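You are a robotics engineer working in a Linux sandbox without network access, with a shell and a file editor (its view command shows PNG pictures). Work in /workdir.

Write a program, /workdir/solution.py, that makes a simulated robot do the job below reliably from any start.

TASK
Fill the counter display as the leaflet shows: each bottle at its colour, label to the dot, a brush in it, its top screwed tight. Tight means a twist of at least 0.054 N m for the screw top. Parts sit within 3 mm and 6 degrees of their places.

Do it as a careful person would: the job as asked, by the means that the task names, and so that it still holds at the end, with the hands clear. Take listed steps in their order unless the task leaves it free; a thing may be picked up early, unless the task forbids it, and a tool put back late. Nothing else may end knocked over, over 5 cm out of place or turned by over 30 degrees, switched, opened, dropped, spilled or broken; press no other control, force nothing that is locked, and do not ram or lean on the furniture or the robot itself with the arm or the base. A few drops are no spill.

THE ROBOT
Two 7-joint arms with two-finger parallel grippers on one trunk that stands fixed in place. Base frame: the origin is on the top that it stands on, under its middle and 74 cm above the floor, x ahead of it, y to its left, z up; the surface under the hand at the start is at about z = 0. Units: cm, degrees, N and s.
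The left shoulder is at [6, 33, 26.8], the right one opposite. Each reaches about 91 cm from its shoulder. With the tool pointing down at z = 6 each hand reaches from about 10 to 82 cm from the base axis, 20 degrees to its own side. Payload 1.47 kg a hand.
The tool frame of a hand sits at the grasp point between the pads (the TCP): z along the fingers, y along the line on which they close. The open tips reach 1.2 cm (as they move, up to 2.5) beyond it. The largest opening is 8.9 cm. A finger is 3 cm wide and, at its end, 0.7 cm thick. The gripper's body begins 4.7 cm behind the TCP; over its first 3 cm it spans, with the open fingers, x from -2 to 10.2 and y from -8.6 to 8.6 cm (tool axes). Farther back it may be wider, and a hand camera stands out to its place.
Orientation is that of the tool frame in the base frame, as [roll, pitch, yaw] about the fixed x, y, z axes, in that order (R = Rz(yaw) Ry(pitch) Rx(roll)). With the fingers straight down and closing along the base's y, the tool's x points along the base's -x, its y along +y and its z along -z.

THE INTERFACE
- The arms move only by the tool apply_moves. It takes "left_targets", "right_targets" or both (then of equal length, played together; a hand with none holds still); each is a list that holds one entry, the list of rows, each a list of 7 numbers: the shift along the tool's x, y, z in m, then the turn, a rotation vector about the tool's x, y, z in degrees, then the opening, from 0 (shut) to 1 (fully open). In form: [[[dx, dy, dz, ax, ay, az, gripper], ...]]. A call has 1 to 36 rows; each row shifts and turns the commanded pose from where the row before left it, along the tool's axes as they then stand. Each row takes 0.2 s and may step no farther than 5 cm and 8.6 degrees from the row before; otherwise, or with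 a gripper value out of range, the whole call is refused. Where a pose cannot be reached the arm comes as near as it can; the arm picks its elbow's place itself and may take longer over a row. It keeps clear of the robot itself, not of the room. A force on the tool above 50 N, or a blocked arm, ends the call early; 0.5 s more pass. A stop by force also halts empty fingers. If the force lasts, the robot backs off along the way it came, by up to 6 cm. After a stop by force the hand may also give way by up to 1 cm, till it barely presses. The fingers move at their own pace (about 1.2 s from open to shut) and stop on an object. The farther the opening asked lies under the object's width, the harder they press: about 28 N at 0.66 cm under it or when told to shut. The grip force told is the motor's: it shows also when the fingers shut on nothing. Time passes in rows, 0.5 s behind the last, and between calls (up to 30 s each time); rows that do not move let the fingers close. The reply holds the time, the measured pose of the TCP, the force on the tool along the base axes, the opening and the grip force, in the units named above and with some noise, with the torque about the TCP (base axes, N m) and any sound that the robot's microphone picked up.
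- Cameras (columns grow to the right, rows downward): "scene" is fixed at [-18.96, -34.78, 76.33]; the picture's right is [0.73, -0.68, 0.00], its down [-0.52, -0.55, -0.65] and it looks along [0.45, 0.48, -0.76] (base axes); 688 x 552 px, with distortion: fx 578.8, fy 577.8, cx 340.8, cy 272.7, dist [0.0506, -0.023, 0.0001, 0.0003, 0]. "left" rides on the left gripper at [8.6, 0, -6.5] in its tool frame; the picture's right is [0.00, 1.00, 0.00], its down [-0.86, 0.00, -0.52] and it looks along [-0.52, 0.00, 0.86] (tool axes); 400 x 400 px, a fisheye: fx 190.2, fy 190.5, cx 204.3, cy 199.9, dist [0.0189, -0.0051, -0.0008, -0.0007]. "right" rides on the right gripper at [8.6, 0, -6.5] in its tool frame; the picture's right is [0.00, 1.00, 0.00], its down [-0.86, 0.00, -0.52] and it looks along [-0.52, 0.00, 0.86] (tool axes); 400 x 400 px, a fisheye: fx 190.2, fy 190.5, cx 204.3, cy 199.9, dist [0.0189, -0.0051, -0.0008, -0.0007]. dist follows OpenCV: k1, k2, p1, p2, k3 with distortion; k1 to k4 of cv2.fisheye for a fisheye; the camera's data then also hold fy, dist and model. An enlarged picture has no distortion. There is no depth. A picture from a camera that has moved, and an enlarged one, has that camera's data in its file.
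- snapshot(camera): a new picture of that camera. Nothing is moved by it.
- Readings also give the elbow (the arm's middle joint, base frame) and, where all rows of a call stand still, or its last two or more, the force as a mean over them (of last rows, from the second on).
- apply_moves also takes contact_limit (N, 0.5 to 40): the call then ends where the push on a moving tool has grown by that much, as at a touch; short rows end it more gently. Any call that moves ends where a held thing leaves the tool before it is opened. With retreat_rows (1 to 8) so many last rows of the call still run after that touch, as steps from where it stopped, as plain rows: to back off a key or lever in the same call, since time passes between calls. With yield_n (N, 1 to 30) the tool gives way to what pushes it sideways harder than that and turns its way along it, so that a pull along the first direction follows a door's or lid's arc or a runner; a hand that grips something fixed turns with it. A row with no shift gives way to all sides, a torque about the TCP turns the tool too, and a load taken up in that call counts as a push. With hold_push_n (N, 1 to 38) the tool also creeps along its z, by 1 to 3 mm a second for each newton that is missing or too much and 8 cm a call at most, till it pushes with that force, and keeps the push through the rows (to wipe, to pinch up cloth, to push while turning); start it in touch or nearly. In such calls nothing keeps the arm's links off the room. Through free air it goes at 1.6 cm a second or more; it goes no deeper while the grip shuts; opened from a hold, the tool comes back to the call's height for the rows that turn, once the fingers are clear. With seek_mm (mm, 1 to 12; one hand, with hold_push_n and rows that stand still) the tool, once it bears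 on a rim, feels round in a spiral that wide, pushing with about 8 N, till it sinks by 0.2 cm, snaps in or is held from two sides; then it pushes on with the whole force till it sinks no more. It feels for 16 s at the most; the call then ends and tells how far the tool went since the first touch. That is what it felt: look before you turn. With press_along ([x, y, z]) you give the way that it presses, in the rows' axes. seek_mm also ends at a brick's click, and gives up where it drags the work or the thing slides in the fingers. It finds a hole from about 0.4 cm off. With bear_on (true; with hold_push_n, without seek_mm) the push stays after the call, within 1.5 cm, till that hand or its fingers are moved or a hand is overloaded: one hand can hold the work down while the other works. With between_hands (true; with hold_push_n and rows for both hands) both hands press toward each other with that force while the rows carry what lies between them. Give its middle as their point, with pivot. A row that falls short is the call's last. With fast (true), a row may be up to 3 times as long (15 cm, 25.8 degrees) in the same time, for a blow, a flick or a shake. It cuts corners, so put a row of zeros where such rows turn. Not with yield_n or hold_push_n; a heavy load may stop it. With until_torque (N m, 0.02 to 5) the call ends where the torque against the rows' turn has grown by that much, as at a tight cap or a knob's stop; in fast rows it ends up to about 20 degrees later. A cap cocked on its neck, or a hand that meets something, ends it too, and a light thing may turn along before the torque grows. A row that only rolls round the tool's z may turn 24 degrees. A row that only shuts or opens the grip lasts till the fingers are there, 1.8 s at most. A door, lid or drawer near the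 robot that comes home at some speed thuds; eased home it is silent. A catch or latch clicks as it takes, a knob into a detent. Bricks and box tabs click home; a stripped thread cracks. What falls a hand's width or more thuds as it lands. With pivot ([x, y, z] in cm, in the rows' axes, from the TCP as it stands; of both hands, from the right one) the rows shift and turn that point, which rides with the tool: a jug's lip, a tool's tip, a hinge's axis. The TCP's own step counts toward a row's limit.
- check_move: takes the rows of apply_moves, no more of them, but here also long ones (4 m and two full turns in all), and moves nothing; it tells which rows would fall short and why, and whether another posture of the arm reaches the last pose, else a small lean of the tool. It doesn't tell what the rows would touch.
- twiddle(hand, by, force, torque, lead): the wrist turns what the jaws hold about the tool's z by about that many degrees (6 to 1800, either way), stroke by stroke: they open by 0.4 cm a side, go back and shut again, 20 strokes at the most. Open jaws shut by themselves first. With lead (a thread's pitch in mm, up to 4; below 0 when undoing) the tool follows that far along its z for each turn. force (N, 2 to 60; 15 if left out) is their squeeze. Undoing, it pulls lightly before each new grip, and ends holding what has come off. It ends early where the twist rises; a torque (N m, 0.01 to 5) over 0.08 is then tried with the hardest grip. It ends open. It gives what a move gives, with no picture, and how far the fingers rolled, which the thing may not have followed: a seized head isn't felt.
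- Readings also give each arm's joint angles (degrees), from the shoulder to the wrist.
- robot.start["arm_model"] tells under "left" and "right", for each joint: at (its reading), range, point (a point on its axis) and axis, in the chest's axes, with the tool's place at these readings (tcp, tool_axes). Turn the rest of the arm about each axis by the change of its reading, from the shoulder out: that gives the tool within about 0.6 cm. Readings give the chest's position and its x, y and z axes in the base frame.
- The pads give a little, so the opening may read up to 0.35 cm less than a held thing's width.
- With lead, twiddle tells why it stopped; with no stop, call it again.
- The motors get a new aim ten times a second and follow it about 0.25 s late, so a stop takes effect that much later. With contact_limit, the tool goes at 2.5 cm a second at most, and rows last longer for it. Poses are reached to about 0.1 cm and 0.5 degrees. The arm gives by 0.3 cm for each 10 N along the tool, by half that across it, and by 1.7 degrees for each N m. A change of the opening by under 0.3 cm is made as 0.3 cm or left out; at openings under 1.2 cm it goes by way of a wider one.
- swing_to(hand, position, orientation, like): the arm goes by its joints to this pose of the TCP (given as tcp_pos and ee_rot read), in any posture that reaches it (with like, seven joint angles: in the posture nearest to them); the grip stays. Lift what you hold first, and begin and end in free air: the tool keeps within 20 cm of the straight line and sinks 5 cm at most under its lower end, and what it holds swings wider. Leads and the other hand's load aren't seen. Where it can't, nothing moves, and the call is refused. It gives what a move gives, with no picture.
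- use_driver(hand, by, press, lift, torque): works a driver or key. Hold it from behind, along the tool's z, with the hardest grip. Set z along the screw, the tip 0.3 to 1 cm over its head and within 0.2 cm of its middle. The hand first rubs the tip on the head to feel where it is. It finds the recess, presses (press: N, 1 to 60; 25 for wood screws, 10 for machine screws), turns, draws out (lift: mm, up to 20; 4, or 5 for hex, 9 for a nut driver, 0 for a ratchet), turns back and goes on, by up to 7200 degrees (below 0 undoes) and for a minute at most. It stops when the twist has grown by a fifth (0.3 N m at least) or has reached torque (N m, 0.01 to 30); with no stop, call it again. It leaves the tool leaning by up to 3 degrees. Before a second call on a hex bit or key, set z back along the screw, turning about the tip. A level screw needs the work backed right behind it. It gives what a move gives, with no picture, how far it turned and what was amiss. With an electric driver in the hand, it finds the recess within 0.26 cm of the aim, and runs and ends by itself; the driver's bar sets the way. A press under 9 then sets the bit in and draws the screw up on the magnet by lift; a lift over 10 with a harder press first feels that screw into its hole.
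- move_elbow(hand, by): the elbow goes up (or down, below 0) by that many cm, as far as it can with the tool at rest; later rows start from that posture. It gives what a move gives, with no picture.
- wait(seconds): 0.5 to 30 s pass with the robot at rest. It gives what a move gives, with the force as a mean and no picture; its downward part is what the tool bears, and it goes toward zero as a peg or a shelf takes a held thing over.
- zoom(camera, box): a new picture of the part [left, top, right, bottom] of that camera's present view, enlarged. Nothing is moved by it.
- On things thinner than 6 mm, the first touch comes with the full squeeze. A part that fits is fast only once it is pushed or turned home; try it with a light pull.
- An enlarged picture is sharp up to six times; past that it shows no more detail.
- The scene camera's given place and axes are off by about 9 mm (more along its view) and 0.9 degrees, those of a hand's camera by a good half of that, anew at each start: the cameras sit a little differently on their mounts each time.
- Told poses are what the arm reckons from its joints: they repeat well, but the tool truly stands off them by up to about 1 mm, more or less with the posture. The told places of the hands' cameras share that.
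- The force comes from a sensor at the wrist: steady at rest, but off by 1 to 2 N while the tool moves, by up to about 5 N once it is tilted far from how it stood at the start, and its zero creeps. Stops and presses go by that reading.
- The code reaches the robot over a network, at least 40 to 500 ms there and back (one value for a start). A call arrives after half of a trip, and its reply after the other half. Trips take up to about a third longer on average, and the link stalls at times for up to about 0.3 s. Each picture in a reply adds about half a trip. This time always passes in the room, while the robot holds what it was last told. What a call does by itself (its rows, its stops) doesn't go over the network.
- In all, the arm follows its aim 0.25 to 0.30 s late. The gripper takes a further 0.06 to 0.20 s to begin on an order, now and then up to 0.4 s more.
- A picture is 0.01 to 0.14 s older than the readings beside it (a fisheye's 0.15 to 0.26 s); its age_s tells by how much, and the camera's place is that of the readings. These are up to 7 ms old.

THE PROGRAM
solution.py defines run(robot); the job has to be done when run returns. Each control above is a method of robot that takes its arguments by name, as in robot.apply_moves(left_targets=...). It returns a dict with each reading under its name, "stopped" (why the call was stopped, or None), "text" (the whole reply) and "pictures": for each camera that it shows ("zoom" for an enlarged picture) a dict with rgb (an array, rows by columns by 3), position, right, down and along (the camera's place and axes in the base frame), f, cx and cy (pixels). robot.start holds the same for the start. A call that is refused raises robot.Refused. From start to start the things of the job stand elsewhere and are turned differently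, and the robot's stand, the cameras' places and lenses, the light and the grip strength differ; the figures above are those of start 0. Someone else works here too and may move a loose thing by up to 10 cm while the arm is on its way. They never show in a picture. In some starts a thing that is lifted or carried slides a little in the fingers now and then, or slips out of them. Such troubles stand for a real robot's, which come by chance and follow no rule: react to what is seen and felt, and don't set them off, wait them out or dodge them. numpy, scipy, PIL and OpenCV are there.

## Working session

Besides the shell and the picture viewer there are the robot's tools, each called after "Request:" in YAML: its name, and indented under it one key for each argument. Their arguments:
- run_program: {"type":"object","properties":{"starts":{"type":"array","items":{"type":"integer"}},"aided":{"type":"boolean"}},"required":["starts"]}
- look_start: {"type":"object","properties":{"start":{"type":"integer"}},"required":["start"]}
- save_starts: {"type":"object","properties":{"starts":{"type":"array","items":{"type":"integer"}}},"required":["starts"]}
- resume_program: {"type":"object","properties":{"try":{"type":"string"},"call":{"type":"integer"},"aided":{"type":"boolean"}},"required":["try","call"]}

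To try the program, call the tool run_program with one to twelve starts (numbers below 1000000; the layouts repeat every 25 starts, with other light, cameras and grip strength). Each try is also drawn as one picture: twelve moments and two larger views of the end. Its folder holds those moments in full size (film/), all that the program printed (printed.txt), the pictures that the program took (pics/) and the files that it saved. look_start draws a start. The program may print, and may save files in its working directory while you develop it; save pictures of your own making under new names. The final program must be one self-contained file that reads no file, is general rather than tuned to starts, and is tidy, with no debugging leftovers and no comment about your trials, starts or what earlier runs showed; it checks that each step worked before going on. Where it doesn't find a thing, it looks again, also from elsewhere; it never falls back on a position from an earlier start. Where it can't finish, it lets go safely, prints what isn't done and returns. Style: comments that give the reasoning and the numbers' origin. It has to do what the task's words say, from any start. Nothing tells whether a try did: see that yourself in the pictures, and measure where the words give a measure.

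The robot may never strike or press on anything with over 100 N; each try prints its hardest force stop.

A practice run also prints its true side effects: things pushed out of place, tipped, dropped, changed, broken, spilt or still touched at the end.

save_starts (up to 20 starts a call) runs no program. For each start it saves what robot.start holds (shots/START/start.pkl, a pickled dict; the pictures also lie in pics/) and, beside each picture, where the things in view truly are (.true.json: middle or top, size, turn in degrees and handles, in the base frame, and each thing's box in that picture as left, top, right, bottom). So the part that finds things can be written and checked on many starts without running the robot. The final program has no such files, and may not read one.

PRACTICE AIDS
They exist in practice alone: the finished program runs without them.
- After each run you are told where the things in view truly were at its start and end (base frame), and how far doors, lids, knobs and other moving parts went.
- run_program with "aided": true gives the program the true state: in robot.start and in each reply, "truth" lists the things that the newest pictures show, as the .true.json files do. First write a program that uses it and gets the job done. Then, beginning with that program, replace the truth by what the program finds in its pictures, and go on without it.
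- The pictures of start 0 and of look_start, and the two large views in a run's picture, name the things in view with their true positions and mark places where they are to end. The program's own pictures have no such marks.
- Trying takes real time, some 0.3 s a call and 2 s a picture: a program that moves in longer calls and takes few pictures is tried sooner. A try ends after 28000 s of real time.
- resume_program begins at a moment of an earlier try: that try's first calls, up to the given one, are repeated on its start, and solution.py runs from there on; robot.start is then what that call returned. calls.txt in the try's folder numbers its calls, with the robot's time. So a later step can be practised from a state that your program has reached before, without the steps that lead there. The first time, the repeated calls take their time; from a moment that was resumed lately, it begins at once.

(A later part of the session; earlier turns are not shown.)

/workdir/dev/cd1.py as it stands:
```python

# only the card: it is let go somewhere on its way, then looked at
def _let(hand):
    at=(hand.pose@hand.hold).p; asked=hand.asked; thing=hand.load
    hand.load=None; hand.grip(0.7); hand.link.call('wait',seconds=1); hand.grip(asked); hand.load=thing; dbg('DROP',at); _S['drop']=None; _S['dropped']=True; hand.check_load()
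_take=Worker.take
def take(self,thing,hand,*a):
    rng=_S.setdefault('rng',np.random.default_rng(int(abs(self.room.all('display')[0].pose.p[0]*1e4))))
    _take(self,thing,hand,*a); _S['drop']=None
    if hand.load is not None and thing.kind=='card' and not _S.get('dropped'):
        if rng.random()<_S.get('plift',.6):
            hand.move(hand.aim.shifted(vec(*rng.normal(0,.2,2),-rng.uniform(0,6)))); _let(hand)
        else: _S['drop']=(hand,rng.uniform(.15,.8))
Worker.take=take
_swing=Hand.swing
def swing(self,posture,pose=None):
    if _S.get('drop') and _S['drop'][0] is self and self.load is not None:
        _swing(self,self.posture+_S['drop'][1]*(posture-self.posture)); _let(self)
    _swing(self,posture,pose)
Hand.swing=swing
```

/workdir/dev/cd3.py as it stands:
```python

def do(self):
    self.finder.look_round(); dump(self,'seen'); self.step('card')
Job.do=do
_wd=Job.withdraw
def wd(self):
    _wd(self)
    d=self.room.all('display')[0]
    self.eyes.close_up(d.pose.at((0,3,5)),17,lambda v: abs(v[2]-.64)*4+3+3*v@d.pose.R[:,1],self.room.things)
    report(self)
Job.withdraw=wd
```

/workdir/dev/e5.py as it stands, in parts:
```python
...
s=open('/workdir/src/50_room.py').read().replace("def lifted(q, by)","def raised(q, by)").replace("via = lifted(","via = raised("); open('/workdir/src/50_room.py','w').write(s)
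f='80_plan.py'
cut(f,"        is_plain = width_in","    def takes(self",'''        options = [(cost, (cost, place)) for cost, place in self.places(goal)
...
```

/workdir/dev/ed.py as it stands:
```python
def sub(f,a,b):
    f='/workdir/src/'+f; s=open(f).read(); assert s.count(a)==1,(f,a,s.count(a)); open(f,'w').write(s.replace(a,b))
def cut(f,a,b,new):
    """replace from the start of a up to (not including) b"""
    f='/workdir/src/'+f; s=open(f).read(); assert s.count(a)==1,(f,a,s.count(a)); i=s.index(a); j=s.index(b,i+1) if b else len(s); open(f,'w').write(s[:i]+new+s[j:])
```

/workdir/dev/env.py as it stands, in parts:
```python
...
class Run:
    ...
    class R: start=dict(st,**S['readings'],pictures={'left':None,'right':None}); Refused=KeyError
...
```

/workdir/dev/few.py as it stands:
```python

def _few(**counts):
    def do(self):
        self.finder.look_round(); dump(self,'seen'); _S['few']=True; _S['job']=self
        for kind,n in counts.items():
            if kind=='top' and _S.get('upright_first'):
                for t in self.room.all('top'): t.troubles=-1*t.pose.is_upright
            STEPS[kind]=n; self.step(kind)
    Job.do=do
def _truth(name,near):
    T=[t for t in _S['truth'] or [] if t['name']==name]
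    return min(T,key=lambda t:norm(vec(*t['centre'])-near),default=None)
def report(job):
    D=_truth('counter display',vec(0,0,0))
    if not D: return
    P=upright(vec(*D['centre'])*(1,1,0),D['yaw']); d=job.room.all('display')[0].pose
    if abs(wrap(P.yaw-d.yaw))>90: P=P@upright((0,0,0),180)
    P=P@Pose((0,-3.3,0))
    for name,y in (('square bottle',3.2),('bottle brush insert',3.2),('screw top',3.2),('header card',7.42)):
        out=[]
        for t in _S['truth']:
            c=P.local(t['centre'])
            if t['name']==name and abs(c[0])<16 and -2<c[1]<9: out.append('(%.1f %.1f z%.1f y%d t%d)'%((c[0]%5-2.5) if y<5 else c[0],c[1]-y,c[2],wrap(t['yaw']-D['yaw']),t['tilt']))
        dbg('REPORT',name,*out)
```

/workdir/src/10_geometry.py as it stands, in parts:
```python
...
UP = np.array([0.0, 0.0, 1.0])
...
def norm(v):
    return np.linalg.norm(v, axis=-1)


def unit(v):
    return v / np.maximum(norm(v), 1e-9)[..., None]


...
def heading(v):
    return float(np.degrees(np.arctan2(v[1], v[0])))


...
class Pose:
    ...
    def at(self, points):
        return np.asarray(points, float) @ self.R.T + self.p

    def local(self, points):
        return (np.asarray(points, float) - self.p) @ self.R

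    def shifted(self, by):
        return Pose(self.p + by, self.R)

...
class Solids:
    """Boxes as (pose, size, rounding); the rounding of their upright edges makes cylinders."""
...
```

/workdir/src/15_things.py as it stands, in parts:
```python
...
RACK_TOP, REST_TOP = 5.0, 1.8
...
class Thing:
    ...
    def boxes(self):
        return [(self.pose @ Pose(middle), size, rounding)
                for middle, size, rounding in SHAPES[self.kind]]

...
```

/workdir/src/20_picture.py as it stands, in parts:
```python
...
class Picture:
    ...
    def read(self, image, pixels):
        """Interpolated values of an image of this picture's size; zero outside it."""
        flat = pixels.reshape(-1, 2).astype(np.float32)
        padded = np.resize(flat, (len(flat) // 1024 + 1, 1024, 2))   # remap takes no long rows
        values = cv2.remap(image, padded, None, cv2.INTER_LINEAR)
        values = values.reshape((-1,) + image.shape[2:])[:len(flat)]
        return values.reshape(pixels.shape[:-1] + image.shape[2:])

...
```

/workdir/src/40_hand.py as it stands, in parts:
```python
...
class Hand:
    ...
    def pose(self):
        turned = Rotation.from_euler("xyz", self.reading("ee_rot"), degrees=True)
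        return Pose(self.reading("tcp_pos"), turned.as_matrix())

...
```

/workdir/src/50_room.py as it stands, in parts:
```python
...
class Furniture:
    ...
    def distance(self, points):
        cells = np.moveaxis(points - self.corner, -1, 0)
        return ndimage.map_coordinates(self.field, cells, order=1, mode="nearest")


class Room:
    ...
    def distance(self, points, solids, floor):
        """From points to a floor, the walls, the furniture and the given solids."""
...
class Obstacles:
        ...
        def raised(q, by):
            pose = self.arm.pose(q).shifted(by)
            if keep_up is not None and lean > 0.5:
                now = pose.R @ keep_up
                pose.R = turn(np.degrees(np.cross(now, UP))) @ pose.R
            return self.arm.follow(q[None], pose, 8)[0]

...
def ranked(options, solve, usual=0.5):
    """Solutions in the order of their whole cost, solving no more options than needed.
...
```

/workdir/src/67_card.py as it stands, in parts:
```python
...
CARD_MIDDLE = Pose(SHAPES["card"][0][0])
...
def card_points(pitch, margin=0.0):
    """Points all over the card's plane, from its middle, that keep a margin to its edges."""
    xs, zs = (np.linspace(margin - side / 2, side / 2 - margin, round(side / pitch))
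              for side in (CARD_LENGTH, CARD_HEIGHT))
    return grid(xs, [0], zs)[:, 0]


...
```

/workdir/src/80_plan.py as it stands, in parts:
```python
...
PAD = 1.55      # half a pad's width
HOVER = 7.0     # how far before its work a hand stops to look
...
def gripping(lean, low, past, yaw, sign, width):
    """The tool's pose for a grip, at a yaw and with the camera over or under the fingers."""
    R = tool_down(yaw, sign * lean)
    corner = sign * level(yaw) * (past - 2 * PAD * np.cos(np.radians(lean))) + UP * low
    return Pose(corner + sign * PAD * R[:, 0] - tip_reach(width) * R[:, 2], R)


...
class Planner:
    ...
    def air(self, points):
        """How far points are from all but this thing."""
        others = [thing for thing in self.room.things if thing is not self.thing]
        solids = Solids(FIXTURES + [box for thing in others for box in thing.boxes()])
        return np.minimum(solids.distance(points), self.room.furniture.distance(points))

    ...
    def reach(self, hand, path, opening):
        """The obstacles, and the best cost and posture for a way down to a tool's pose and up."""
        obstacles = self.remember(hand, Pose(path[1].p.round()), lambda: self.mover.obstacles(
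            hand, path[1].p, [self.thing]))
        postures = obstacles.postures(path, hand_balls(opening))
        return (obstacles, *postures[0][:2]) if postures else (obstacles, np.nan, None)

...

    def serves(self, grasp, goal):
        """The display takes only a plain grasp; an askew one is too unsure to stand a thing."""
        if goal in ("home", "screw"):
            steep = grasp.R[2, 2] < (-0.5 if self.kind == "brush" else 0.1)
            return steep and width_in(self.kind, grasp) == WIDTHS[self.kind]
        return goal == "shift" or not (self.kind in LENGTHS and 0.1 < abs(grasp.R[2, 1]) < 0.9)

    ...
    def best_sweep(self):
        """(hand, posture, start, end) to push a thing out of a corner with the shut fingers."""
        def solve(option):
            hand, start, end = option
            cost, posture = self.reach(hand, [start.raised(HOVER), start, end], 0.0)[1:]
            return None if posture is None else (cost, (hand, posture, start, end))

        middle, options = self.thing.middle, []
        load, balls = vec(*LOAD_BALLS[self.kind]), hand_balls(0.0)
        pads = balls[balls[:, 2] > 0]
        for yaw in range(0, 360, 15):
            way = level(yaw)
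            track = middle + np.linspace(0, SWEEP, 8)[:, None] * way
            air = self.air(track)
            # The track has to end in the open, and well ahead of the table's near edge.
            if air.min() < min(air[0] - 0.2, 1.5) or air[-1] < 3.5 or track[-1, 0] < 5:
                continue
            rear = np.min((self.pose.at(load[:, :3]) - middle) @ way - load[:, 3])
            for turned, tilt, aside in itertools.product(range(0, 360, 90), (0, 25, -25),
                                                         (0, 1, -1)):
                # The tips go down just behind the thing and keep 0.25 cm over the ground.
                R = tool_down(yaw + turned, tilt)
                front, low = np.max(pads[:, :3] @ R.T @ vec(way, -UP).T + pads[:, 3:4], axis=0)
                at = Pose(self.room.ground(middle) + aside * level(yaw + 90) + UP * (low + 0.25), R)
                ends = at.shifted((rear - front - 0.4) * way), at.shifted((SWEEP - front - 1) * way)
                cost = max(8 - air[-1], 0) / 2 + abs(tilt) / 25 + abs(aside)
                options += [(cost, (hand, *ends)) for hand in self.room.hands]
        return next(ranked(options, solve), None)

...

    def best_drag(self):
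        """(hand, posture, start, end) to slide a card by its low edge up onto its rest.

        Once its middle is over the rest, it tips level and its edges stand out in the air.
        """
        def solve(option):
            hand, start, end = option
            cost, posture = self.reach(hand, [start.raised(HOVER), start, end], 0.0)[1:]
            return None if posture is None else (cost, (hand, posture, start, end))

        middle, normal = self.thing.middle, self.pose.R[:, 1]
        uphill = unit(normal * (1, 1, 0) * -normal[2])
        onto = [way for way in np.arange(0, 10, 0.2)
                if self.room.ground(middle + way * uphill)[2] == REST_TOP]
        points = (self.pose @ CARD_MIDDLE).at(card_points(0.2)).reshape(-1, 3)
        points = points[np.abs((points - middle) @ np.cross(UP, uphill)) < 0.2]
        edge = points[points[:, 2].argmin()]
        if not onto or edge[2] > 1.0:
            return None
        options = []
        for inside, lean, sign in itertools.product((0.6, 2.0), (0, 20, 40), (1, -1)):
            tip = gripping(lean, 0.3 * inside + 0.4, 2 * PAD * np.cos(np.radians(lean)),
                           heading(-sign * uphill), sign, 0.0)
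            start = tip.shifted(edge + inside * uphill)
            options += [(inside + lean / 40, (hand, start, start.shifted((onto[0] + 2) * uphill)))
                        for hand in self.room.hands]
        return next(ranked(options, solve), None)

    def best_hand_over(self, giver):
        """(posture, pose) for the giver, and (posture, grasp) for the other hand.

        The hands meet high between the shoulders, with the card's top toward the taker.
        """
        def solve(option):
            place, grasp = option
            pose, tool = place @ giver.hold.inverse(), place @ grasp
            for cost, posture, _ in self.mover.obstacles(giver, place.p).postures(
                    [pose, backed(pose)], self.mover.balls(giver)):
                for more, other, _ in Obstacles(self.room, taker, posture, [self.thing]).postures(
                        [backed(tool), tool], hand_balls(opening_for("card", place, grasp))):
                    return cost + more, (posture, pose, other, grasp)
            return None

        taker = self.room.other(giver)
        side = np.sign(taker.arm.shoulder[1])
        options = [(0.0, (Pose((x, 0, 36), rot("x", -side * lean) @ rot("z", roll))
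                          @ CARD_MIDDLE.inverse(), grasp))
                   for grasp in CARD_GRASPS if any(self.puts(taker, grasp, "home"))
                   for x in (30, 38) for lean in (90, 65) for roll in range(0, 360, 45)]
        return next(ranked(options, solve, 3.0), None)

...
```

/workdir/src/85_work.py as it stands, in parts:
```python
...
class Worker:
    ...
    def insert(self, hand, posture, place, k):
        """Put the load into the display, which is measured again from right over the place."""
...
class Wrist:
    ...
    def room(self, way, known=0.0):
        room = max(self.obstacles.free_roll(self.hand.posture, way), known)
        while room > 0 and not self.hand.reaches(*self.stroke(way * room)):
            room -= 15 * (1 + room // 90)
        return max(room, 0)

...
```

```bash
cd /workdir; grep -E "SCOOP|DRAG|drag|scooped|  up|  truth|HAND OVER|card fit|TROUBLE|GLITCH|REPORT header|Error|gripped|PUT|TAKE" runs/051_start2/trace.txt | cut -c1-170 | tail -12;  grep -E "SCOOP|DRAG|drag|scooped|  up|  truth|HAND OVER|card fit|GLITCH|REPORT header|Error|gripped|PUT|TAKE" runs/051_start6/trace.txt | cut -c1-170 | tail -14; cat dev/pics.py; sed -n 1,60p src/50_room.py
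```

```text
334 card fit 1.0 [ 33.76 -45.08   1.61] -0.25 (array([ 0.04, -0.02, -0.01]), -82.0, 105)
334 DRAG right [-32. -33.  -0. 169.  -0.  44. 136.] [ 27.61 -46.47   3.26] [ 30.94 -45.78   3.26] -1.0
347 drag from [ 0.05  0.01 -0.5 ] [-0.1  0.1  0.5]
352 drag to [-0.02  0.   -0.27] [-3.2  0.1  4.4]
355 TROUBLE a card isn't where it was
382 card fit 1.0 [ 36.36 -44.42   1.93] 0.01 (array([ 0.04,  0.02, -0.03]), -80.0, 90)
382 SCOOP right [-69. -16.  -2. 170.  74.  49. -54.] 1.93 [ 6.6   0.   12.15] pitch 42.4 steeper 42.0
399 scooped 1.08 [ 0.05 -0.2  -0.04] [-0.9  0.6  4.2] [ 0.03 -0.41  0.07]
404   up 0.15 [-0.4  0.   0.1]
404   truth (array([0.02, 0.06, 0.  ]), -80.0, 48)
404 PUT home 2.3 [ 28.79 -21.     0.8 ] [ 13. -50.  -0. 156.  -0.  74. 103.]
454 REPORT header card (0.1 -0.0 z6.3 y0 t0)
951 drag to [-0.01 -0.01 -0.39] [0.9 0.7 1.9]
991 card fit 0.71 [ 42.14 -29.83   0.74] -0.14 (array([-0.14,  0.03, -0.64]), -88.0, 90)
991 DRAG left [ 90.  62. -43.  69.  -0.  41.  69.] [ 46.64 -30.24   3.41] [ 40.45 -29.91   3.41] -0.77
1021 drag from [ 0.09 -0.12 -0.39] [-0.1  0.7  2. ]
1031 drag to [ 0.2  -0.05 -0.4 ] [0.1 0.7 2.5]
1073 card fit 0.7 [ 42.04 -29.85   0.8 ] -0.14 (array([-0.04,  0.05, -0.7 ]), -88.0, 90)
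1073 DRAG left [ 91.  61. -43.  70.   0.  40.  68.] [ 46.54 -30.26   3.47] [ 40.55 -29.82   3.47] -0.77
1105 drag from [-0.05 -0.   -0.45] [0.  0.2 1.9]
1115 drag to [ 0.03 -0.04 -0.48] [ 1.  -0.2  3.8]
1154 card fit 0.72 [ 42.02 -29.86   0.68] -0.14 (array([-0.12,  0.06, -0.58]), -88.0, 90)
1154 DRAG left [ 91.  62. -43.  69.  -0.  41.  70.] [ 46.5  -30.11   3.37] [ 40.51 -29.83   3.37] -0.77
1179 drag from [ 0.02 -0.05 -0.36] [-0.1  0.1  1.7]
1190 drag to [ 0.18 -0.02 -0.36] [0.8 0.4 2.4]
1208 REPORT header card
from env import *
# pics.py RUN START t0 t1 [filter tag] [cols] [size]
r=Run(f'/workdir/runs/{int(sys.argv[1]):03d}_start{sys.argv[2]}'); tag=sys.argv[5] if len(sys.argv)>5 else ''
I=[i for i,e in enumerate(r.log) if float(sys.argv[3])<=e['t']<=float(sys.argv[4]) and (not tag or e['tag'] in tag.split(',') or e['up'] in tag.split(','))]
mont([r.files[i] for i in I][:30],'/workdir/view/a.png',int(sys.argv[6]) if len(sys.argv)>6 else 5,int(sys.argv[7]) if len(sys.argv)>7 else 280,['%d %d %s'%(i,r.log[i]['t'],r.log[i]['tag'] if r.log[i]['tag']!='close_up' else r.log[i]['up']) for i in I])
# ======================================================================================
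# The room, and ways through it
# ======================================================================================

# The robot's own fixed parts: the post with its plate, pole and head, and for each arm
# a flange, a column and the plugs behind it.
POLE = Pose((0, 0, 11), rot("y", -16.7))
FIXTURES = [(Pose((0, 0, 2)), (10, 10, 4), 5), (Pose((0, 0, 6)), (8, 8, 5), 4),
            (Pose((-2, 0, 9.3)), (18, 5.6, 3.6), 0), (POLE @ Pose((0, 0, 35)), (3.4, 3.4, 72), 1.7),
            (Pose((-20, 0, 81)), (16, 16, 12), 0)]
for _y in (-33, 33):
    FIXTURES += [(Pose((6, _y, 0.5)), (12.7, 12.7, 1.0), 6.35),
                 (Pose((6, _y, 8)), (9.4, 9.4, 16), 4.7), (Pose((-1, _y, 3)), (7, 5, 4), 1)]

# The balls (x, y, z, radius) round the post and the columns that the robot won't enter.
GUARDED = vec((0, 0, 3.4, 4.6), (0, 0, 8.2, 2.7),
              *[(*POLE.at((0, 0, z)), 1.4) for z in range(0, 60, 3)],
              *[(6 + x, y, z, radius) for y in (-33, 33) for x, z, radius
                in ((1.6, 6.4, 6.5), (-2.5, 6.4, 6.6), (1.6, 14.2, 5.3), (-0.8, 13.3, 6.2))])

# The air to leave round each part. The links get most: the robot picks its elbow's place.
FINGER_AIR, BODY_AIR, LINK_AIR, WALL_AIR = 0.1, 0.5, 2.0, 1.5
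# The guards are known to about SURE_AIR; where nothing else goes, the robot is asked for less.
ROBOT_AIR, SURE_AIR = -0.4, 0.6
TRAVEL_AIR = 1.5    # added on the way from one place to another
SWING_AIR = 1.5     # a swing strays from the planned way, as the robot picks its own posture
HIGHEST_THING = 12.0
# Away from its work a hand stays over the height of a bottle, as one may have been moved.
TRAVEL_FLOOR = 5.2
# The leaflet's stand and two wooden risers stand along the far side of the table.
FURNITURE_FROM, FURNITURE_HEIGHT, RISER_HEIGHT = 40.0, 28.0, 12.0
FAR_SIDE, NEAR_SIDE = 66.0, -38.0   # a wall stands behind them; the robot's back is unseen


class Furniture:
    """All the space on the far side that no picture has seen through.

    A line of sight is free as far as the table, a known thing or the top of a riser.
    """

    def __init__(self):
        self.corner = vec(FURNITURE_FROM - 12, -110, 0.5)
        self.cells = self.corner + grid(*map(np.arange, (62, 221, FURNITURE_HEIGHT + 12)))
        self.unseen = ((self.cells[..., 0] >= FURNITURE_FROM)
                       & (self.cells[..., 2] < FURNITURE_HEIGHT))
        self.carve([], [])

    def carve(self, pictures, things):
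        for picture in pictures:
            camera = picture.camera
            depth = cv2.erode(picture.bare, np.ones((2, 2))) * 1000
            for pose, size, _ in (box for thing in things for box in thing.boxes()):
                if pose.p[0] > FURNITURE_FROM - 15:
                    behind = np.float32(norm(pose.p - camera.p) + max(size) / 2 + 1)
                    depth = np.maximum(depth, behind * picture.cover(pose, vec(*size) + 1.4))
            cells = self.cells[self.unseen]
            free_to = picture.sample(cv2.erode(depth, np.ones((2, 2))), cells)
            before_wood = picture.sample(picture.wood, cells) > 0.9
            over_riser = before_wood & (cells[:, 2] > RISER_HEIGHT + 1)
            self.unseen[self.unseen] = (free_to < norm(cells - camera.p)) & ~over_riser
```

View /workdir/runs/051_start0/film.png

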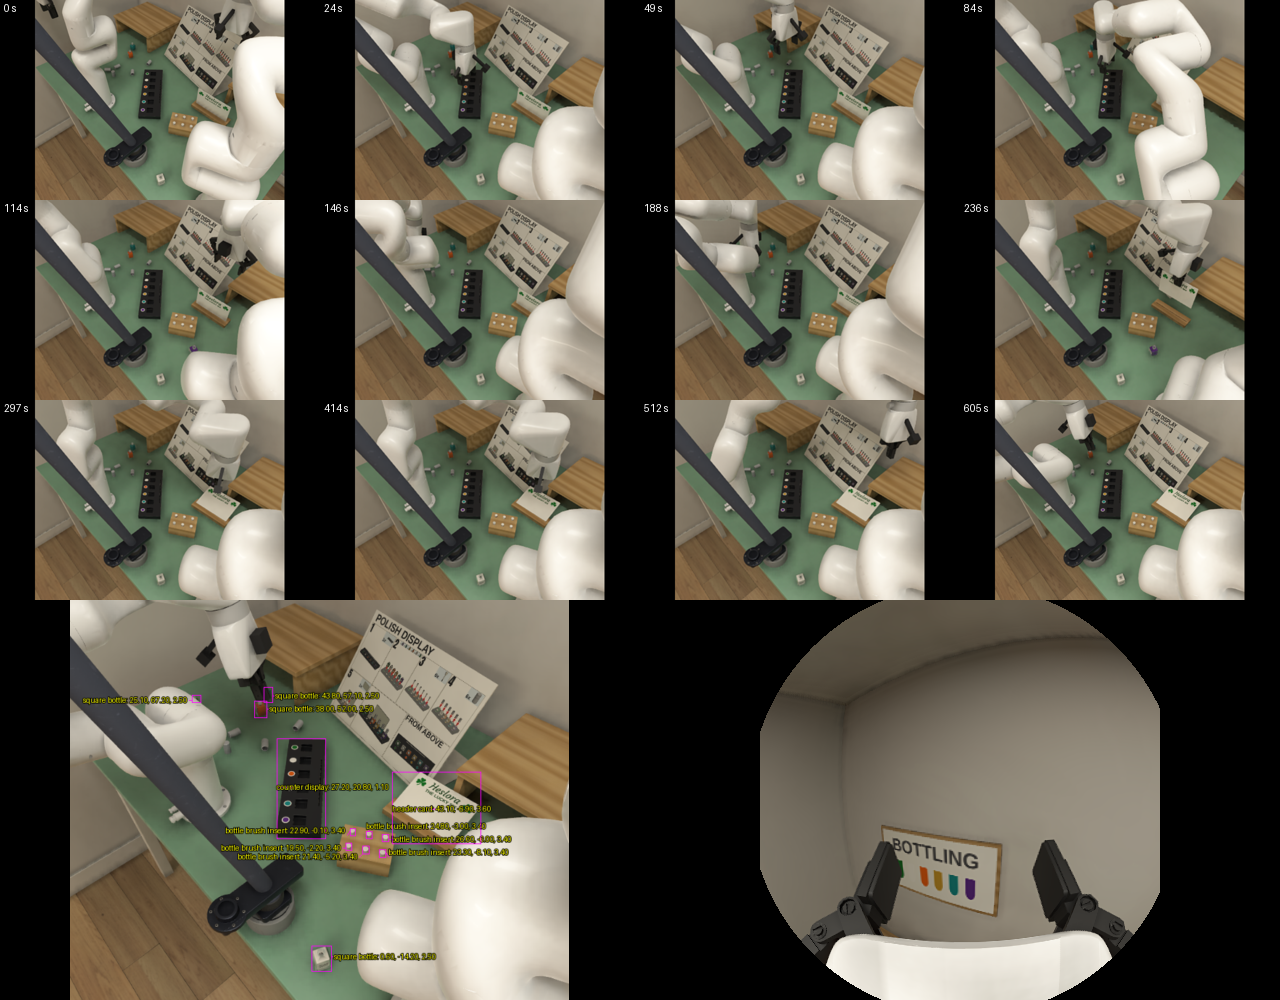

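```bash
cd /workdir; cat > /tmp/slips.py <<'EOF'
import glob,re,collections
C=collections.Counter(); out=[]
for f in sorted(glob.glob('/workdir/runs/04[1-8]_start*/trace.txt')+glob.glob('/workdir/runs/03[5-9]_start*/trace.txt')+glob.glob('/workdir/runs/040_start*/trace.txt')):
    L=open(f).read().split('\n')
    if any('DROP' in l for l in L): continue
    held=None; C['runs']+=1
    for l in L:
        w=l.split()
        if len(w)<2: continue
        if w[1]=='TAKE': held=None; tk=w[2]; stage=None
        if w[1]=='gripped' and float(w[4])>0.1 and 'tk' in dir() and tk: held=w[2]; t0=float(w[0]); stage='lift'; C[held]+=1; tk=None
        if w[1]=='PUT' and held: stage='carry'
        if w[1]=='dots' and held: stage='insert'
        if w[1] in('DONE','set') : held=None
        if w[1]=='TROUBLE' and held:
            if "isn't where" in l and held in l: out.append((f.split('/')[3],held,stage,float(w[0])-t0)); held=None
print(C)
for o in out: print(o)
EOF
python3 /tmp/slips.py
```

```text
Counter({'top': 586, 'bottle': 544, 'brush': 408, 'runs': 72, 'card': 64})
('035_start126', 'bottle', 'lift', 2.0)
('035_start126', 'bottle', 'lift', 2.0)
('035_start126', 'bottle', 'lift', 2.0)
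('035_start126', 'bottle', 'lift', 2.0)
('035_start126', 'bottle', 'lift', 2.0)
('035_start126', 'bottle', 'lift', 3.0)
('035_start126', 'bottle', 'lift', 3.0)
('035_start126', 'bottle', 'lift', 0.0)
('035_start126', 'bottle', 'lift', 0.0)
('035_start126', 'bottle', 'lift', 1.0)
('035_start132', 'bottle', 'lift', 3.0)
('035_start132', 'bottle', 'lift', 3.0)
('035_start132', 'bottle', 'lift', 3.0)
('035_start132', 'bottle', 'lift', 1.0)
('035_start132', 'bottle', 'lift', 2.0)
('035_start133', 'top', 'lift', 3.0)
('035_start134', 'top', 'lift', 2.0)
('035_start138', 'bottle', 'lift', 3.0)
('035_start138', 'bottle', 'carry', 2.0)
('035_start143', 'bottle', 'lift', 1.0)
('035_start149', 'top', 'lift', 2.0)
('036_start154', 'top', 'lift', 3.0)
('036_start156', 'bottle', 'carry', 5.0)
('036_start156', 'brush', 'lift', 2.0)
('036_start157', 'bottle', 'lift', 2.0)
('036_start157', 'bottle', 'carry', 4.0)
('036_start163', 'bottle', 'lift', 1.0)
('036_start163', 'card', 'lift', 1.0)
('036_start174', 'bottle', 'lift', 1.0)
('041_start156', 'bottle', 'carry', 8.0)
('041_start156', 'top', 'lift', 3.0)
('041_start208', 'top', 'lift', 4.0)
('041_start210', 'bottle', 'lift', 2.0)
('042_start207', 'bottle', 'lift', 2.0)
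('042_start215', 'bottle', 'lift', 3.0)
('042_start220', 'bottle', 'carry', 5.0)
('042_start221', 'top', 'lift', 2.0)
('042_start223', 'bottle', 'carry', 4.0)
('045_start235', 'bottle', 'carry', 2.0)
('045_start235', 'top', 'lift', 2.0)
('045_start241', 'bottle', 'carry', 2.0)
('045_start243', 'card', 'lift', 2.0)
('048_start235', 'bottle', 'carry', 5.0)
('048_start251', 'card', 'lift', 2.0)
('048_start254', 'bottle', 'lift', 2.0)
('048_start256', 'top', 'lift', 3.0)
('048_start257', 'bottle', 'lift', 1.0)
```

```bash
cd /workdir/dev; python3 pics.py 51 6 283 390 "" 5 280; grep -E "^3[0-9][0-9] " ../runs/051_start6/trace.txt | cut -c1-220 | head -30; grep -n "" ../runs/051_start6/calls.txt | sed -n 205,222p | cut -c1-200
```

```text
300 card search 0.43 [ 41.3  -25.25   1.  ]
310 ink 0.13 0.01
310 card fit 1.0 [ 41.35 -25.27   1.22] -0.2 (array([ 0.05, -0.03, -0.02]), -83.0, 101)
310 DRAG left [ 67.  46.  -3.  78. -47.  52. 100.] [ 45.74 -24.85   3.56] [ 39.98 -25.49   3.56] -0.77
328   TEXT check_move ['every row is in reach']
334 drag from [-0.01 -0.03 -0.54] [ 0.3 -0.1  1.1]
344 drag to [ 0.07 -0.05 -0.57] [1.9 0.6 2.9]
348 TROUBLE a card isn't where it was
375 card search 0.41 [ 43.48 -29.49  -0.13]
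385 ink 0.15 0.01
385 card fit 0.71 [ 43.07 -29.59   0.72] -0.14 (array([-0.07, -0.01, -0.62]), -86.0, 90)
385 DRAG left [ 69.  55.  -8.  64. -40.  50.  89.] [ 47.56 -29.68   3.39] [ 40.56 -29.65   3.39] -0.77
205:205 309.2 s swing_to
206:206 310.3 s apply_moves
207:207 310.7 s zoom
208:208 316.9 s apply_moves
209:209 319.5 s swing_to
210:210 322.2 s swing_to
211:211 324.3 s swing_to
212:212 326.4 s swing_to
213:213 327.5 s apply_moves
214:214 327.9 s check_move
215:215 331.6 s apply_moves
216:216 333.9 s apply_moves
217:217 342.0 s apply_moves
218:218 343.7 s apply_moves
219:219 346.1 s apply_moves
220:220 347.6 s apply_moves
221:221 349.3 s swing_to
222:222 350.5 s swing_to
```

View /workdir/view/a.png

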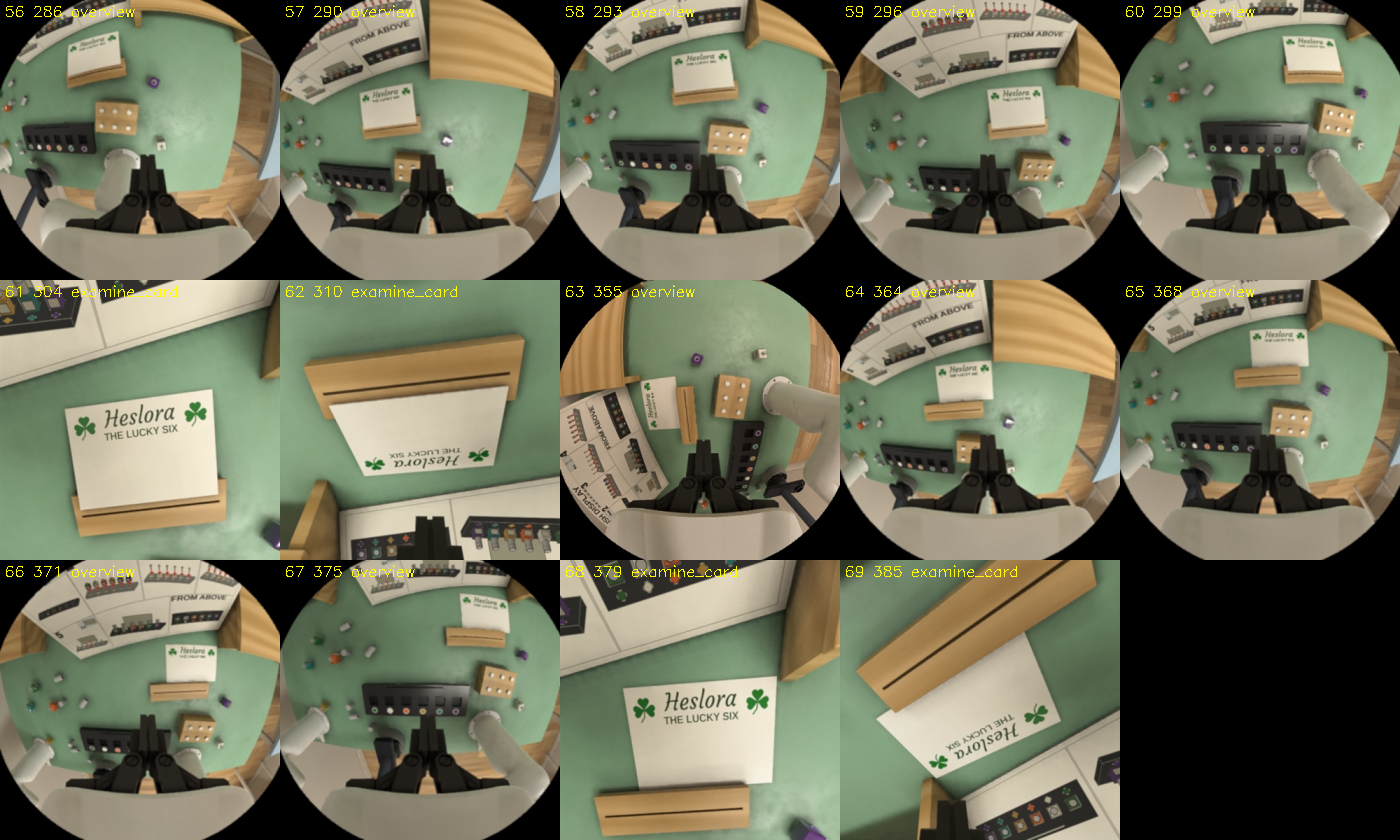

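```bash
cd /workdir/dev; cat c5.py; cat ed.py; grep -n "def ground" -A14 ../src/50_room.py; grep -n "class Solids" -A25 ../src/*.py | head -40
```

```text
from env import *
import c3
from multiprocessing import Pool
def desc(plan,pose):
    if not plan: return None
    h,q,o,path,g=plan; e=g.at((0,0,1.15))
    return h.side+' x %.1f z %.1f steeper %d pitch %d open %.1f'%(e[0],e[2],(pose@g).gap(path[1])[1],np.degrees(np.arcsin(-path[1].R[2,2])),o)
def one(a):
    L,side=a; job=c3.filled(c3.dirs[L]); room=job.room; card=room.all('card')[0]; rest=card.base
    s=side*np.sign(rest.pose.R[0,1]); name='B'; t0=time.process_time(); out=[]
    others=Solids([b for t in room.things if t not in(card,rest) for b in t.boxes()])
    for tilt in range(0,103,2):
        pose=rest.pose@Pose((0,0,1.9+max(0,2.5*np.tan(np.radians(max(tilt-90,0))))),rot('x',-s*tilt)); pts=(pose@CARD_MIDDLE).at(card_points(.5)).reshape(-1,3)
        if min(others.distance(pts).min(),room.furniture.distance(pts).min()+2.5)<.1: name='A%d'%tilt; break
    card.pose=pose; P=Planner(room,job.mover,card,SLOT); plan=P.best_scoop(); out.append(desc(plan,pose))
    if not plan:
        d=P.best_drag(); out.append(d and 'drag %s %.1f lean %d'%(d[0].side,norm(d[2].p-d[3].p),np.degrees(np.arccos(-d[2].R[2,2]*.99999))))
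        card.pose=pose=rest.pose@Pose((0,-s*5,1.9),rot('x',-s*90)); P=Planner(room,job.mover,card,SLOT); plan=P.best_scoop(); out.append(desc(plan,pose))
    if plan and not any(P.puts(plan[0],plan[4],'home')):
        h=plan[0]; h.load,h.hold=card,plan[4].inverse(); h.link.readings[h.side+'_gripper_width']=.2; ho=P.best_hand_over(h); out.append(ho and ('HO',ho[0].round(),ho[2].round()))
    return L,side,name,*out,round(time.process_time()-t0)
if __name__=='__main__':
    with Pool(2) as p:
        for r in p.imap(one,[(L,s) for s in (1,-1) for L in sorted(c3.dirs)]): print(*r)
def sub(f,a,b):
    f='/workdir/src/'+f; s=open(f).read(); assert s.count(a)==1,(f,a,s.count(a)); open(f,'w').write(s.replace(a,b))
def cut(f,a,b,new):
    """replace from the start of a up to (not including) b"""
    f='/workdir/src/'+f; s=open(f).read(); assert s.count(a)==1,(f,a,s.count(a)); i=s.index(a); j=s.index(b,i+1) if b else len(s); open(f,'w').write(s[:i]+new+s[j:])
90:    def ground(self, point):
91-        """The place under a point: on the table, or on the top of a block."""
92-        for block in self.things:
93-            pose, size, _ = block.boxes()[0]
94-            if block.kind in BLOCKS and within(pose.local(point), 0, vec(*size[:2]) / 2):
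95-                return vec(point[0], point[1], size[2])
96-        return point * (1, 1, 0)
97-
98-    def other(self, hand):
99-        return next(other for other in self.hands if other is not hand)
100-
101-    def parking(self, hand, work):
102-        """A posture out of the other hand's way: the arm stands up over its base.
103-
104-        The shoulder is broad, so it turns its narrow side to work that is close by.
../src/10_geometry.py:131:class Solids:
../src/10_geometry.py-132-    """Boxes as (pose, size, rounding); the rounding of their upright edges makes cylinders."""
../src/10_geometry.py-133-
../src/10_geometry.py-134-    def __init__(self, boxes):
../src/10_geometry.py-135-        self.axes = np.hstack([pose.R for pose, _, _ in boxes])
../src/10_geometry.py-136-        self.offset = np.hstack([pose.p @ pose.R for pose, _, _ in boxes])
../src/10_geometry.py-137-        self.half = np.array([size for _, size, _ in boxes], float) / 2
../src/10_geometry.py-138-        self.rounding = np.array([rounding for _, _, rounding in boxes], float)
../src/10_geometry.py-139-
../src/10_geometry.py-140-    def distance(self, points):
../src/10_geometry.py-141-        """From each point to the nearest box; negative inside one."""
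../src/10_geometry.py-142-        local = points @ self.axes - self.offset
../src/10_geometry.py-143-        d = np.abs(local.reshape(points.shape[:-1] + self.half.shape)) - self.half
../src/10_geometry.py-144-        dx, dy, dz = d[..., 0] + self.rounding, d[..., 1] + self.rounding, d[..., 2]
../src/10_geometry.py-145-        side = (np.sqrt(np.maximum(dx, 0) ** 2 + np.maximum(dy, 0) ** 2)
../src/10_geometry.py-146-                + np.minimum(np.maximum(dx, dy), 0) - self.rounding)
../src/10_geometry.py-147-        return (np.sqrt(np.maximum(side, 0) ** 2 + np.maximum(dz, 0) ** 2)
../src/10_geometry.py-148-                + np.minimum(np.maximum(side, dz), 0)).min(axis=-1)
../src/10_geometry.py-149-
../src/10_geometry.py-150-
```

```bash
cd /workdir/dev; cat > /tmp/e.py <<'EOF'
import sys; sys.path.insert(0,'/workdir/dev')
from ed import *
cut('80_plan.py','    def best_drag(self):','    def best_hand_over','''    def best_drag(self):
        """(hand, posture, start, end) to slide a card that leans on its rest right onto it.

        Once its middle is over the rest, it tips level and its edges stand out in the air.
        """
        middle, rest = self.thing.middle, self.thing.base
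        shift = -rest.pose.local(middle)[1] * rest.pose.R[:, 1]
        way = unit(shift)
        points = (self.pose @ CARD_MIDDLE).at(card_points(0.2)).reshape(-1, 3)
        on_rest = (Solids(rest.boxes()).distance(points) < 0.4) & (points[:, 2] > REST_TOP - 0.3)
        if norm(shift) < 1.5 or not on_rest.any():
            return None
        # The tips press near the lower edge, so that the card doesn't tip up under them.
        points = points[np.abs((points - middle) @ np.cross(UP, way)) < 0.2]
        low, high = points[points[:, 2].argmin()], points[points[:, 2].argmax()]
        options = []
        for inside, lean, sign in itertools.product((0.6, 2.0, 3.5, 5.0), (0, 20, 40), (1, -1)):
            tip = gripping(lean, 0.4, 2 * PAD * np.cos(np.radians(lean)), heading(-sign * way),
                           sign, 0.0)
            start = tip.shifted(low + inside * unit(high - low))
            options += [(inside + lean / 40, (hand, start, start.shifted(shift - 0.5 * way)))
                        for hand in self.room.hands]
        return next(ranked(options, self.reach_to_push), None)

''')
sub('80_plan.py','''        """(hand, posture, start, end) to push a thing out of a corner with the shut fingers."""
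        def solve(option):
            hand, start, end = option
            cost, posture = self.reach(hand, [start.raised(HOVER), start, end], 0.0)[1:]
            return None if posture is None else (cost, (hand, posture, start, end))

''','''        """(hand, posture, start, end) to push a thing out of a corner with the shut fingers."""
''')
sub('80_plan.py','''                options += [(cost, (hand, *ends)) for hand in self.room.hands]
        return next(ranked(options, solve), None)''','''                options += [(cost, (hand, *ends)) for hand in self.room.hands]
        return next(ranked(options, self.reach_to_push), None)''')
sub('80_plan.py','''    def serves(self, grasp, goal):''','''    def reach_to_push(self, option):
        hand, start, end = option
        cost, posture = self.reach(hand, [start.raised(HOVER), start, end], 0.0)[1:]
        return None if posture is None else (cost, (hand, posture, start, end))

    def serves(self, grasp, goal):''')
EOF
python3 /tmp/e.py; python3 build.py dev few.py cd1.py cd3.py; sed -n 1,30p env.py; sed -i "s/d=P.best_drag(); out.append(d and 'drag %s %.1f lean %d'%(d\[0\].side,/d=P.best_drag(); out.append(d and 'drag %s z %.1f  %.1f lean %d'%(d[0].side,d[2].p[2],/" c5.py; sed -i 's/for s in (1,-1) for L/for s in (-1,) for L/' c5.py; timeout 560 python3 c5.py | cut -c1-220
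```

```text
3212 lines
import sys,glob,pickle,time
sys.path.insert(0,'/workdir/dev')
import build
from mont import mont
exec(compile(build.source(),'sol','exec'))
def dbg(*a,**k): pass
np.set_printoptions(precision=2,suppress=True,linewidth=200)
def rpose(r,h): return Pose(r[h+'_tcp_pos'],Rotation.from_euler('xyz',r[h+'_ee_rot'],degrees=True).as_matrix())
def rundirs(n): return sorted(glob.glob(f'/workdir/runs/{n:03d}_*'),key=lambda d:int(d.split('start')[-1]))
class Run:
    def __init__(s,d):
        s.d=d; s.n=int(d.split('start')[-1]); P=pickle.load(open(d+'/log.pkl','rb')); s.log=P['log']; s.start=P['start']; s.mounts={}
        for h,(p,t) in P['mounts'].items(): m=s.mounts[h]=Mount(); m.place,m.twist=p,t
        s.files=sorted([f for f in glob.glob(d+'/pics/*.png') if '/000_' not in f],key=lambda f:int(f.split('/')[-1].split('_')[0]))[-len(s.log):]
    def pic(s,i):
        e=s.log[i]; p=Picture(dict(e['data'],rgb=cv2.imread(s.files[i])[:,:,::-1].copy()),Pose(*e['tool']),s.mounts[e['side']]); p.e=e; p.n=i; return p
    def truth(s):
        out=[]
        for e in s.log:
            for t in e['truth'] or []:
                if not any(o['name']==t['name'] and norm(vec(*o['centre'])-t['centre'])<.8 for o in out): out.append(t)
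        return out
def runs(*ns): return [Run(d) for n in ns for d in rundirs(n)]
def dump(*a): pass
def truth_of(*a): pass
def load_state(run,name):
    d=run.d if hasattr(run,'d') else run; S=pickle.load(open(sorted(glob.glob(f'{d}/state_{name}*.pkl'))[0],'rb')); st=pickle.load(open(d+'/log.pkl','rb'))['start']
    class R: start=dict(st,**S['readings'],pictures={'left':None,'right':None}); Refused=KeyError
    job=Job(R); room=job.room
    for t in S['things']:
0 -1 A72 left x 6.6 z 10.1 steeper 14 pitch 33 open 1.7 2
1 -1 A66 left x -2.2 z 10.1 steeper 54 pitch 78 open 4.2 4
2 -1 A88 right x 6.6 z 11.0 steeper 42 pitch 43 open 2.3 3
3 -1 A72 None drag right z 4.9  4.7 lean 0 None 6
4 -1 B None drag right z 3.1  4.9 lean 0 right x 0.0 z 11.0 steeper 42 pitch 42 open 1.9 6
5 -1 A62 left x 6.6 z 10.1 steeper 42 pitch 70 open 3.1 5
6 -1 A72 left x -4.4 z 10.1 steeper 54 pitch 72 open 4.2 3
7 -1 A66 left x -2.2 z 10.1 steeper 14 pitch 39 open 1.7 1
8 -1 A72 left x 0.0 z 10.1 steeper 54 pitch 72 open 4.2 2
9 -1 B None drag left z 3.1  4.9 lean 0 left x -6.6 z 11.0 steeper 42 pitch 42 open 1.9 8
10 -1 B None drag right z 3.1  4.9 lean 0 left x 0.0 z 11.0 steeper 54 pitch 54 open 2.5 7
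11 -1 A88 left x 4.4 z 11.0 steeper 54 pitch 55 open 3.2 3
12 -1 A58 right x -0.4 z 10.2 steeper 0 pitch 28 open 1.1 4
13 -1 A66 left x 4.8 z 10.2 steeper 54 pitch 72 open 4.8 3
14 -1 A68 left x 6.6 z 10.1 steeper 29 pitch 52 open 2.4 3
15 -1 A66 right x 6.6 z 11.0 steeper 0 pitch 21 open 0.7 3
16 -1 A66 right x 4.4 z 10.1 steeper 0 pitch 24 open 1.1 1
17 -1 B None drag left z 3.1  4.9 lean 0 left x 0.0 z 11.0 steeper 42 pitch 42 open 1.9 6
18 -1 A72 left x -4.4 z 10.1 steeper 42 pitch 59 open 3.1 5
19 -1 A72 left x 0.0 z 10.1 steeper 53 pitch 72 open 4.2 1
20 -1 B None drag left z 3.1  4.9 lean 0 left x 4.4 z 11.0 steeper 54 pitch 54 open 2.5 6
21 -1 B None drag left z 3.4  4.9 lean 0 right x -2.2 z 11.0 steeper 54 pitch 54 open 2.5 9
22 -1 B None drag left z 3.4  4.9 lean 0 None 6
23 -1 B None drag right z 3.5  4.9 lean 20 left x 6.6 z 11.0 steeper 54 pitch 54 open 2.5 7
24 -1 A72 right x -2.6 z 10.2 steeper 54 pitch 69 open 4.8 5
```

```bash
cd /workdir/dev; sed -i 's/for s in (-1,) for L/for s in (1,) for L/' c5.py; timeout 560 python3 c5.py | cut -c1-200; cat c3.py | head -30
```

```text
0 1 B None None left x 4.4 z 0.0 steeper 54 pitch 54 open 2.5 ('HO', array([-22., -32.,  22., 156.,  98.,  99., -36.]), array([  1., -41., -11., 164.,  80.,  92., -33.])) 7
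1 1 B None None None 6
2 1 B None drag right z 3.8  4.9 lean 40 right x 4.4 z 0.0 steeper 54 pitch 54 open 2.5 ('HO', array([-22., -32.,  22., 156.,  98.,  99., -36.]), array([  1., -41., -11., 164.,  80.,  92., -33.])) 6
3 1 B None drag right z 3.8  4.9 lean 20 None 6
4 1 B None None right x 0.0 z 0.0 steeper 42 pitch 42 open 1.9 ('HO', array([ -1., -41.,   5., 164.,  94.,  89., 147.]), array([  1., -41., -11., 164.,  80.,  92., -33.])) 8
5 1 B None drag left z 3.5  4.9 lean 40 None 6
6 1 B None drag left z 3.5  4.9 lean 20 left x -6.6 z 0.0 steeper 54 pitch 54 open 2.5 ('HO', array([ -48.,  -46.,   48.,  168.,  108.,  120., -132.]), array([   1.,  -41.,  -11.,  164.,   80.,   92.,
7 1 B None None left x -2.2 z 0.0 steeper 54 pitch 54 open 2.5 ('HO', array([-37., -59.,  32., 169., 107., 118., -25.]), array([  1., -41., -11., 164.,  80.,  92., -33.])) 6
8 1 B None None left x -2.2 z 0.0 steeper 54 pitch 54 open 2.5 ('HO', array([-37., -59.,  32., 169., 107., 118., -25.]), array([  1., -41., -11., 163.,  80.,  92., -33.])) 7
9 1 B None None right x -4.4 z 0.0 steeper 42 pitch 42 open 1.9 ('HO', array([ -37.,  -64.,   29.,  168.,  108.,  120., -152.]), array([  1., -41., -11., 164.,  80.,  92.,  12.])) 7
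10 1 B None drag left z 3.5  4.9 lean 20 left x 0.0 z 0.0 steeper 42 pitch 42 open 1.9 ('HO', array([ -1., -41.,   5., 164.,  94.,  89., -33.]), array([  1., -41., -11., 164.,  80.,  92., -33.])) 8
11 1 B None None left x 0.0 z 0.0 steeper 54 pitch 54 open 2.5 ('HO', array([ -1., -41.,   5., 164.,  94.,  90., -33.]), array([  1., -41., -11., 163.,  80.,  92., -33.])) 7
12 1 B None drag right z 3.5  4.9 lean 20 right x 6.6 z 0.0 steeper 54 pitch 54 open 2.5 ('HO', array([-26., -27.,  26., 152.,  97.,  99., -37.]), array([  1., -41., -11., 164.,  80.,  92., -33.])) 6
13 1 B None drag left z 3.8  4.9 lean 20 None 6
14 1 B None drag left z 3.8  4.9 lean 20 left x 4.4 z 0.0 steeper 54 pitch 54 open 2.5 ('HO', array([-22., -32.,  22., 156.,  98.,  99., -36.]), array([  1., -41., -11., 164.,  80.,  92., -33.])) 7
15 1 B None None None 6
16 1 B None drag right z 3.8  4.9 lean 40 right x 4.4 z 0.0 steeper 54 pitch 54 open 2.5 ('HO', array([-22., -32.,  22., 156.,  98.,  99., -36.]), array([  1., -41., -11., 163.,  80.,  92., -33.])) 6
17 1 B None drag left z 3.5  4.9 lean 40 left x 0.0 z 0.0 steeper 42 pitch 42 open 1.9 ('HO', array([ -1., -41.,   5., 164.,  94.,  89., -33.]), array([  1., -41., -11., 164.,  80.,  92., -33.])) 8
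18 1 B None drag left z 3.5  4.9 lean 20 left x -4.4 z 0.0 steeper 54 pitch 54 open 2.5 ('HO', array([ -46.,  -50.,   44.,  168.,  108.,  120., -127.]), array([   1.,  -41.,  -11.,  164.,   80.,   92.
19 1 B None drag left z 3.8  4.9 lean 40 None 6
20 1 B None drag left z 3.8  4.9 lean 40 left x 4.4 z 0.0 steeper 42 pitch 42 open 1.9 ('HO', array([ 51., -38., -38., 156.,  82.,  62., -36.]), array([  1., -41., -11., 164.,  80.,  92., -33.])) 7
21 1 B None None right x 0.0 z 0.0 steeper 54 pitch 54 open 2.5 ('HO', array([ -1., -41.,   5., 164.,  94.,  89., 147.]), array([  1., -41., -11., 164.,  80.,  92., -33.])) 8
22 1 B None None None 6
23 1 B None None left x 6.6 z 0.0 steeper 54 pitch 54 open 2.5 ('HO', array([-26., -27.,  26., 152.,  97.,  99., -37.]), array([  1., -41., -11., 164.,  80.,  92., -33.])) 7
24 1 B None None None 6
from env import *
from multiprocessing import Pool
dirs={}
for n in (41,42,45,48):
    for d in rundirs(n): dirs[int(d.split('start')[-1])%25]=d
def filled(d):
    job=load_state(d,'seen'); room=job.room; D=room.all('display')[0]
    room.things=[t for t in room.things if t.kind not in('bottle','brush','top')]
    for k in range(6):
        for kind in ('bottle','top'): room.things.append(Thing(kind,D.pose@Pose(seat_of(kind,k)-(0,0,.5*(kind=='top'))),D))
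    return job
def one(a):
    L,side=a; job=filled(dirs[L]); room=job.room; card=room.all('card')[0]; rest=card.base
    s=side*np.sign(rest.pose.R[0,1])   # side +1: away from the robot
    P=Planner(room,job.mover,card,SLOT); name='B'
    others=Solids([b for t in room.things if t not in(card,rest) for b in t.boxes()])
    for tilt in range(0,91,2):
        pose=rest.pose@Pose((0,0,1.9),rot('x',-s*tilt)); pts=(pose@CARD_MIDDLE).at(card_points(.5)).reshape(-1,3)
        if min(others.distance(pts).min(),room.furniture.distance(pts).min()+1.5)<.1: name='A%d'%tilt; break
    else: pose=rest.pose@Pose((0,-s*4.2,1.9),rot('x',-s*90))
    card.pose,card.base=pose,None; t0=time.process_time()
    plan=Planner(room,job.mover,card,SLOT).best_scoop()
    if not plan: return L,side,name,None,round(time.process_time()-t0)
    h,q,o,path,g=plan; e=g.at((0,0,1.15))
    return L,side,name,h.side,'x %.1f lean %d steeper %d pitch %d open %.1f'%(e[0],np.degrees(np.arccos(-g.R[2,2]*.999999)),(pose@g).gap(path[1])[1],np.degrees(np.arcsin(-path[1].R[2,2])),o),round(time.process_time()-t0)
if __name__=='__main__':
    with Pool(8) as p:
        for r in p.imap(one,[(L,s) for s in (-1,1) for L in sorted(dirs)]): print(*r)
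```

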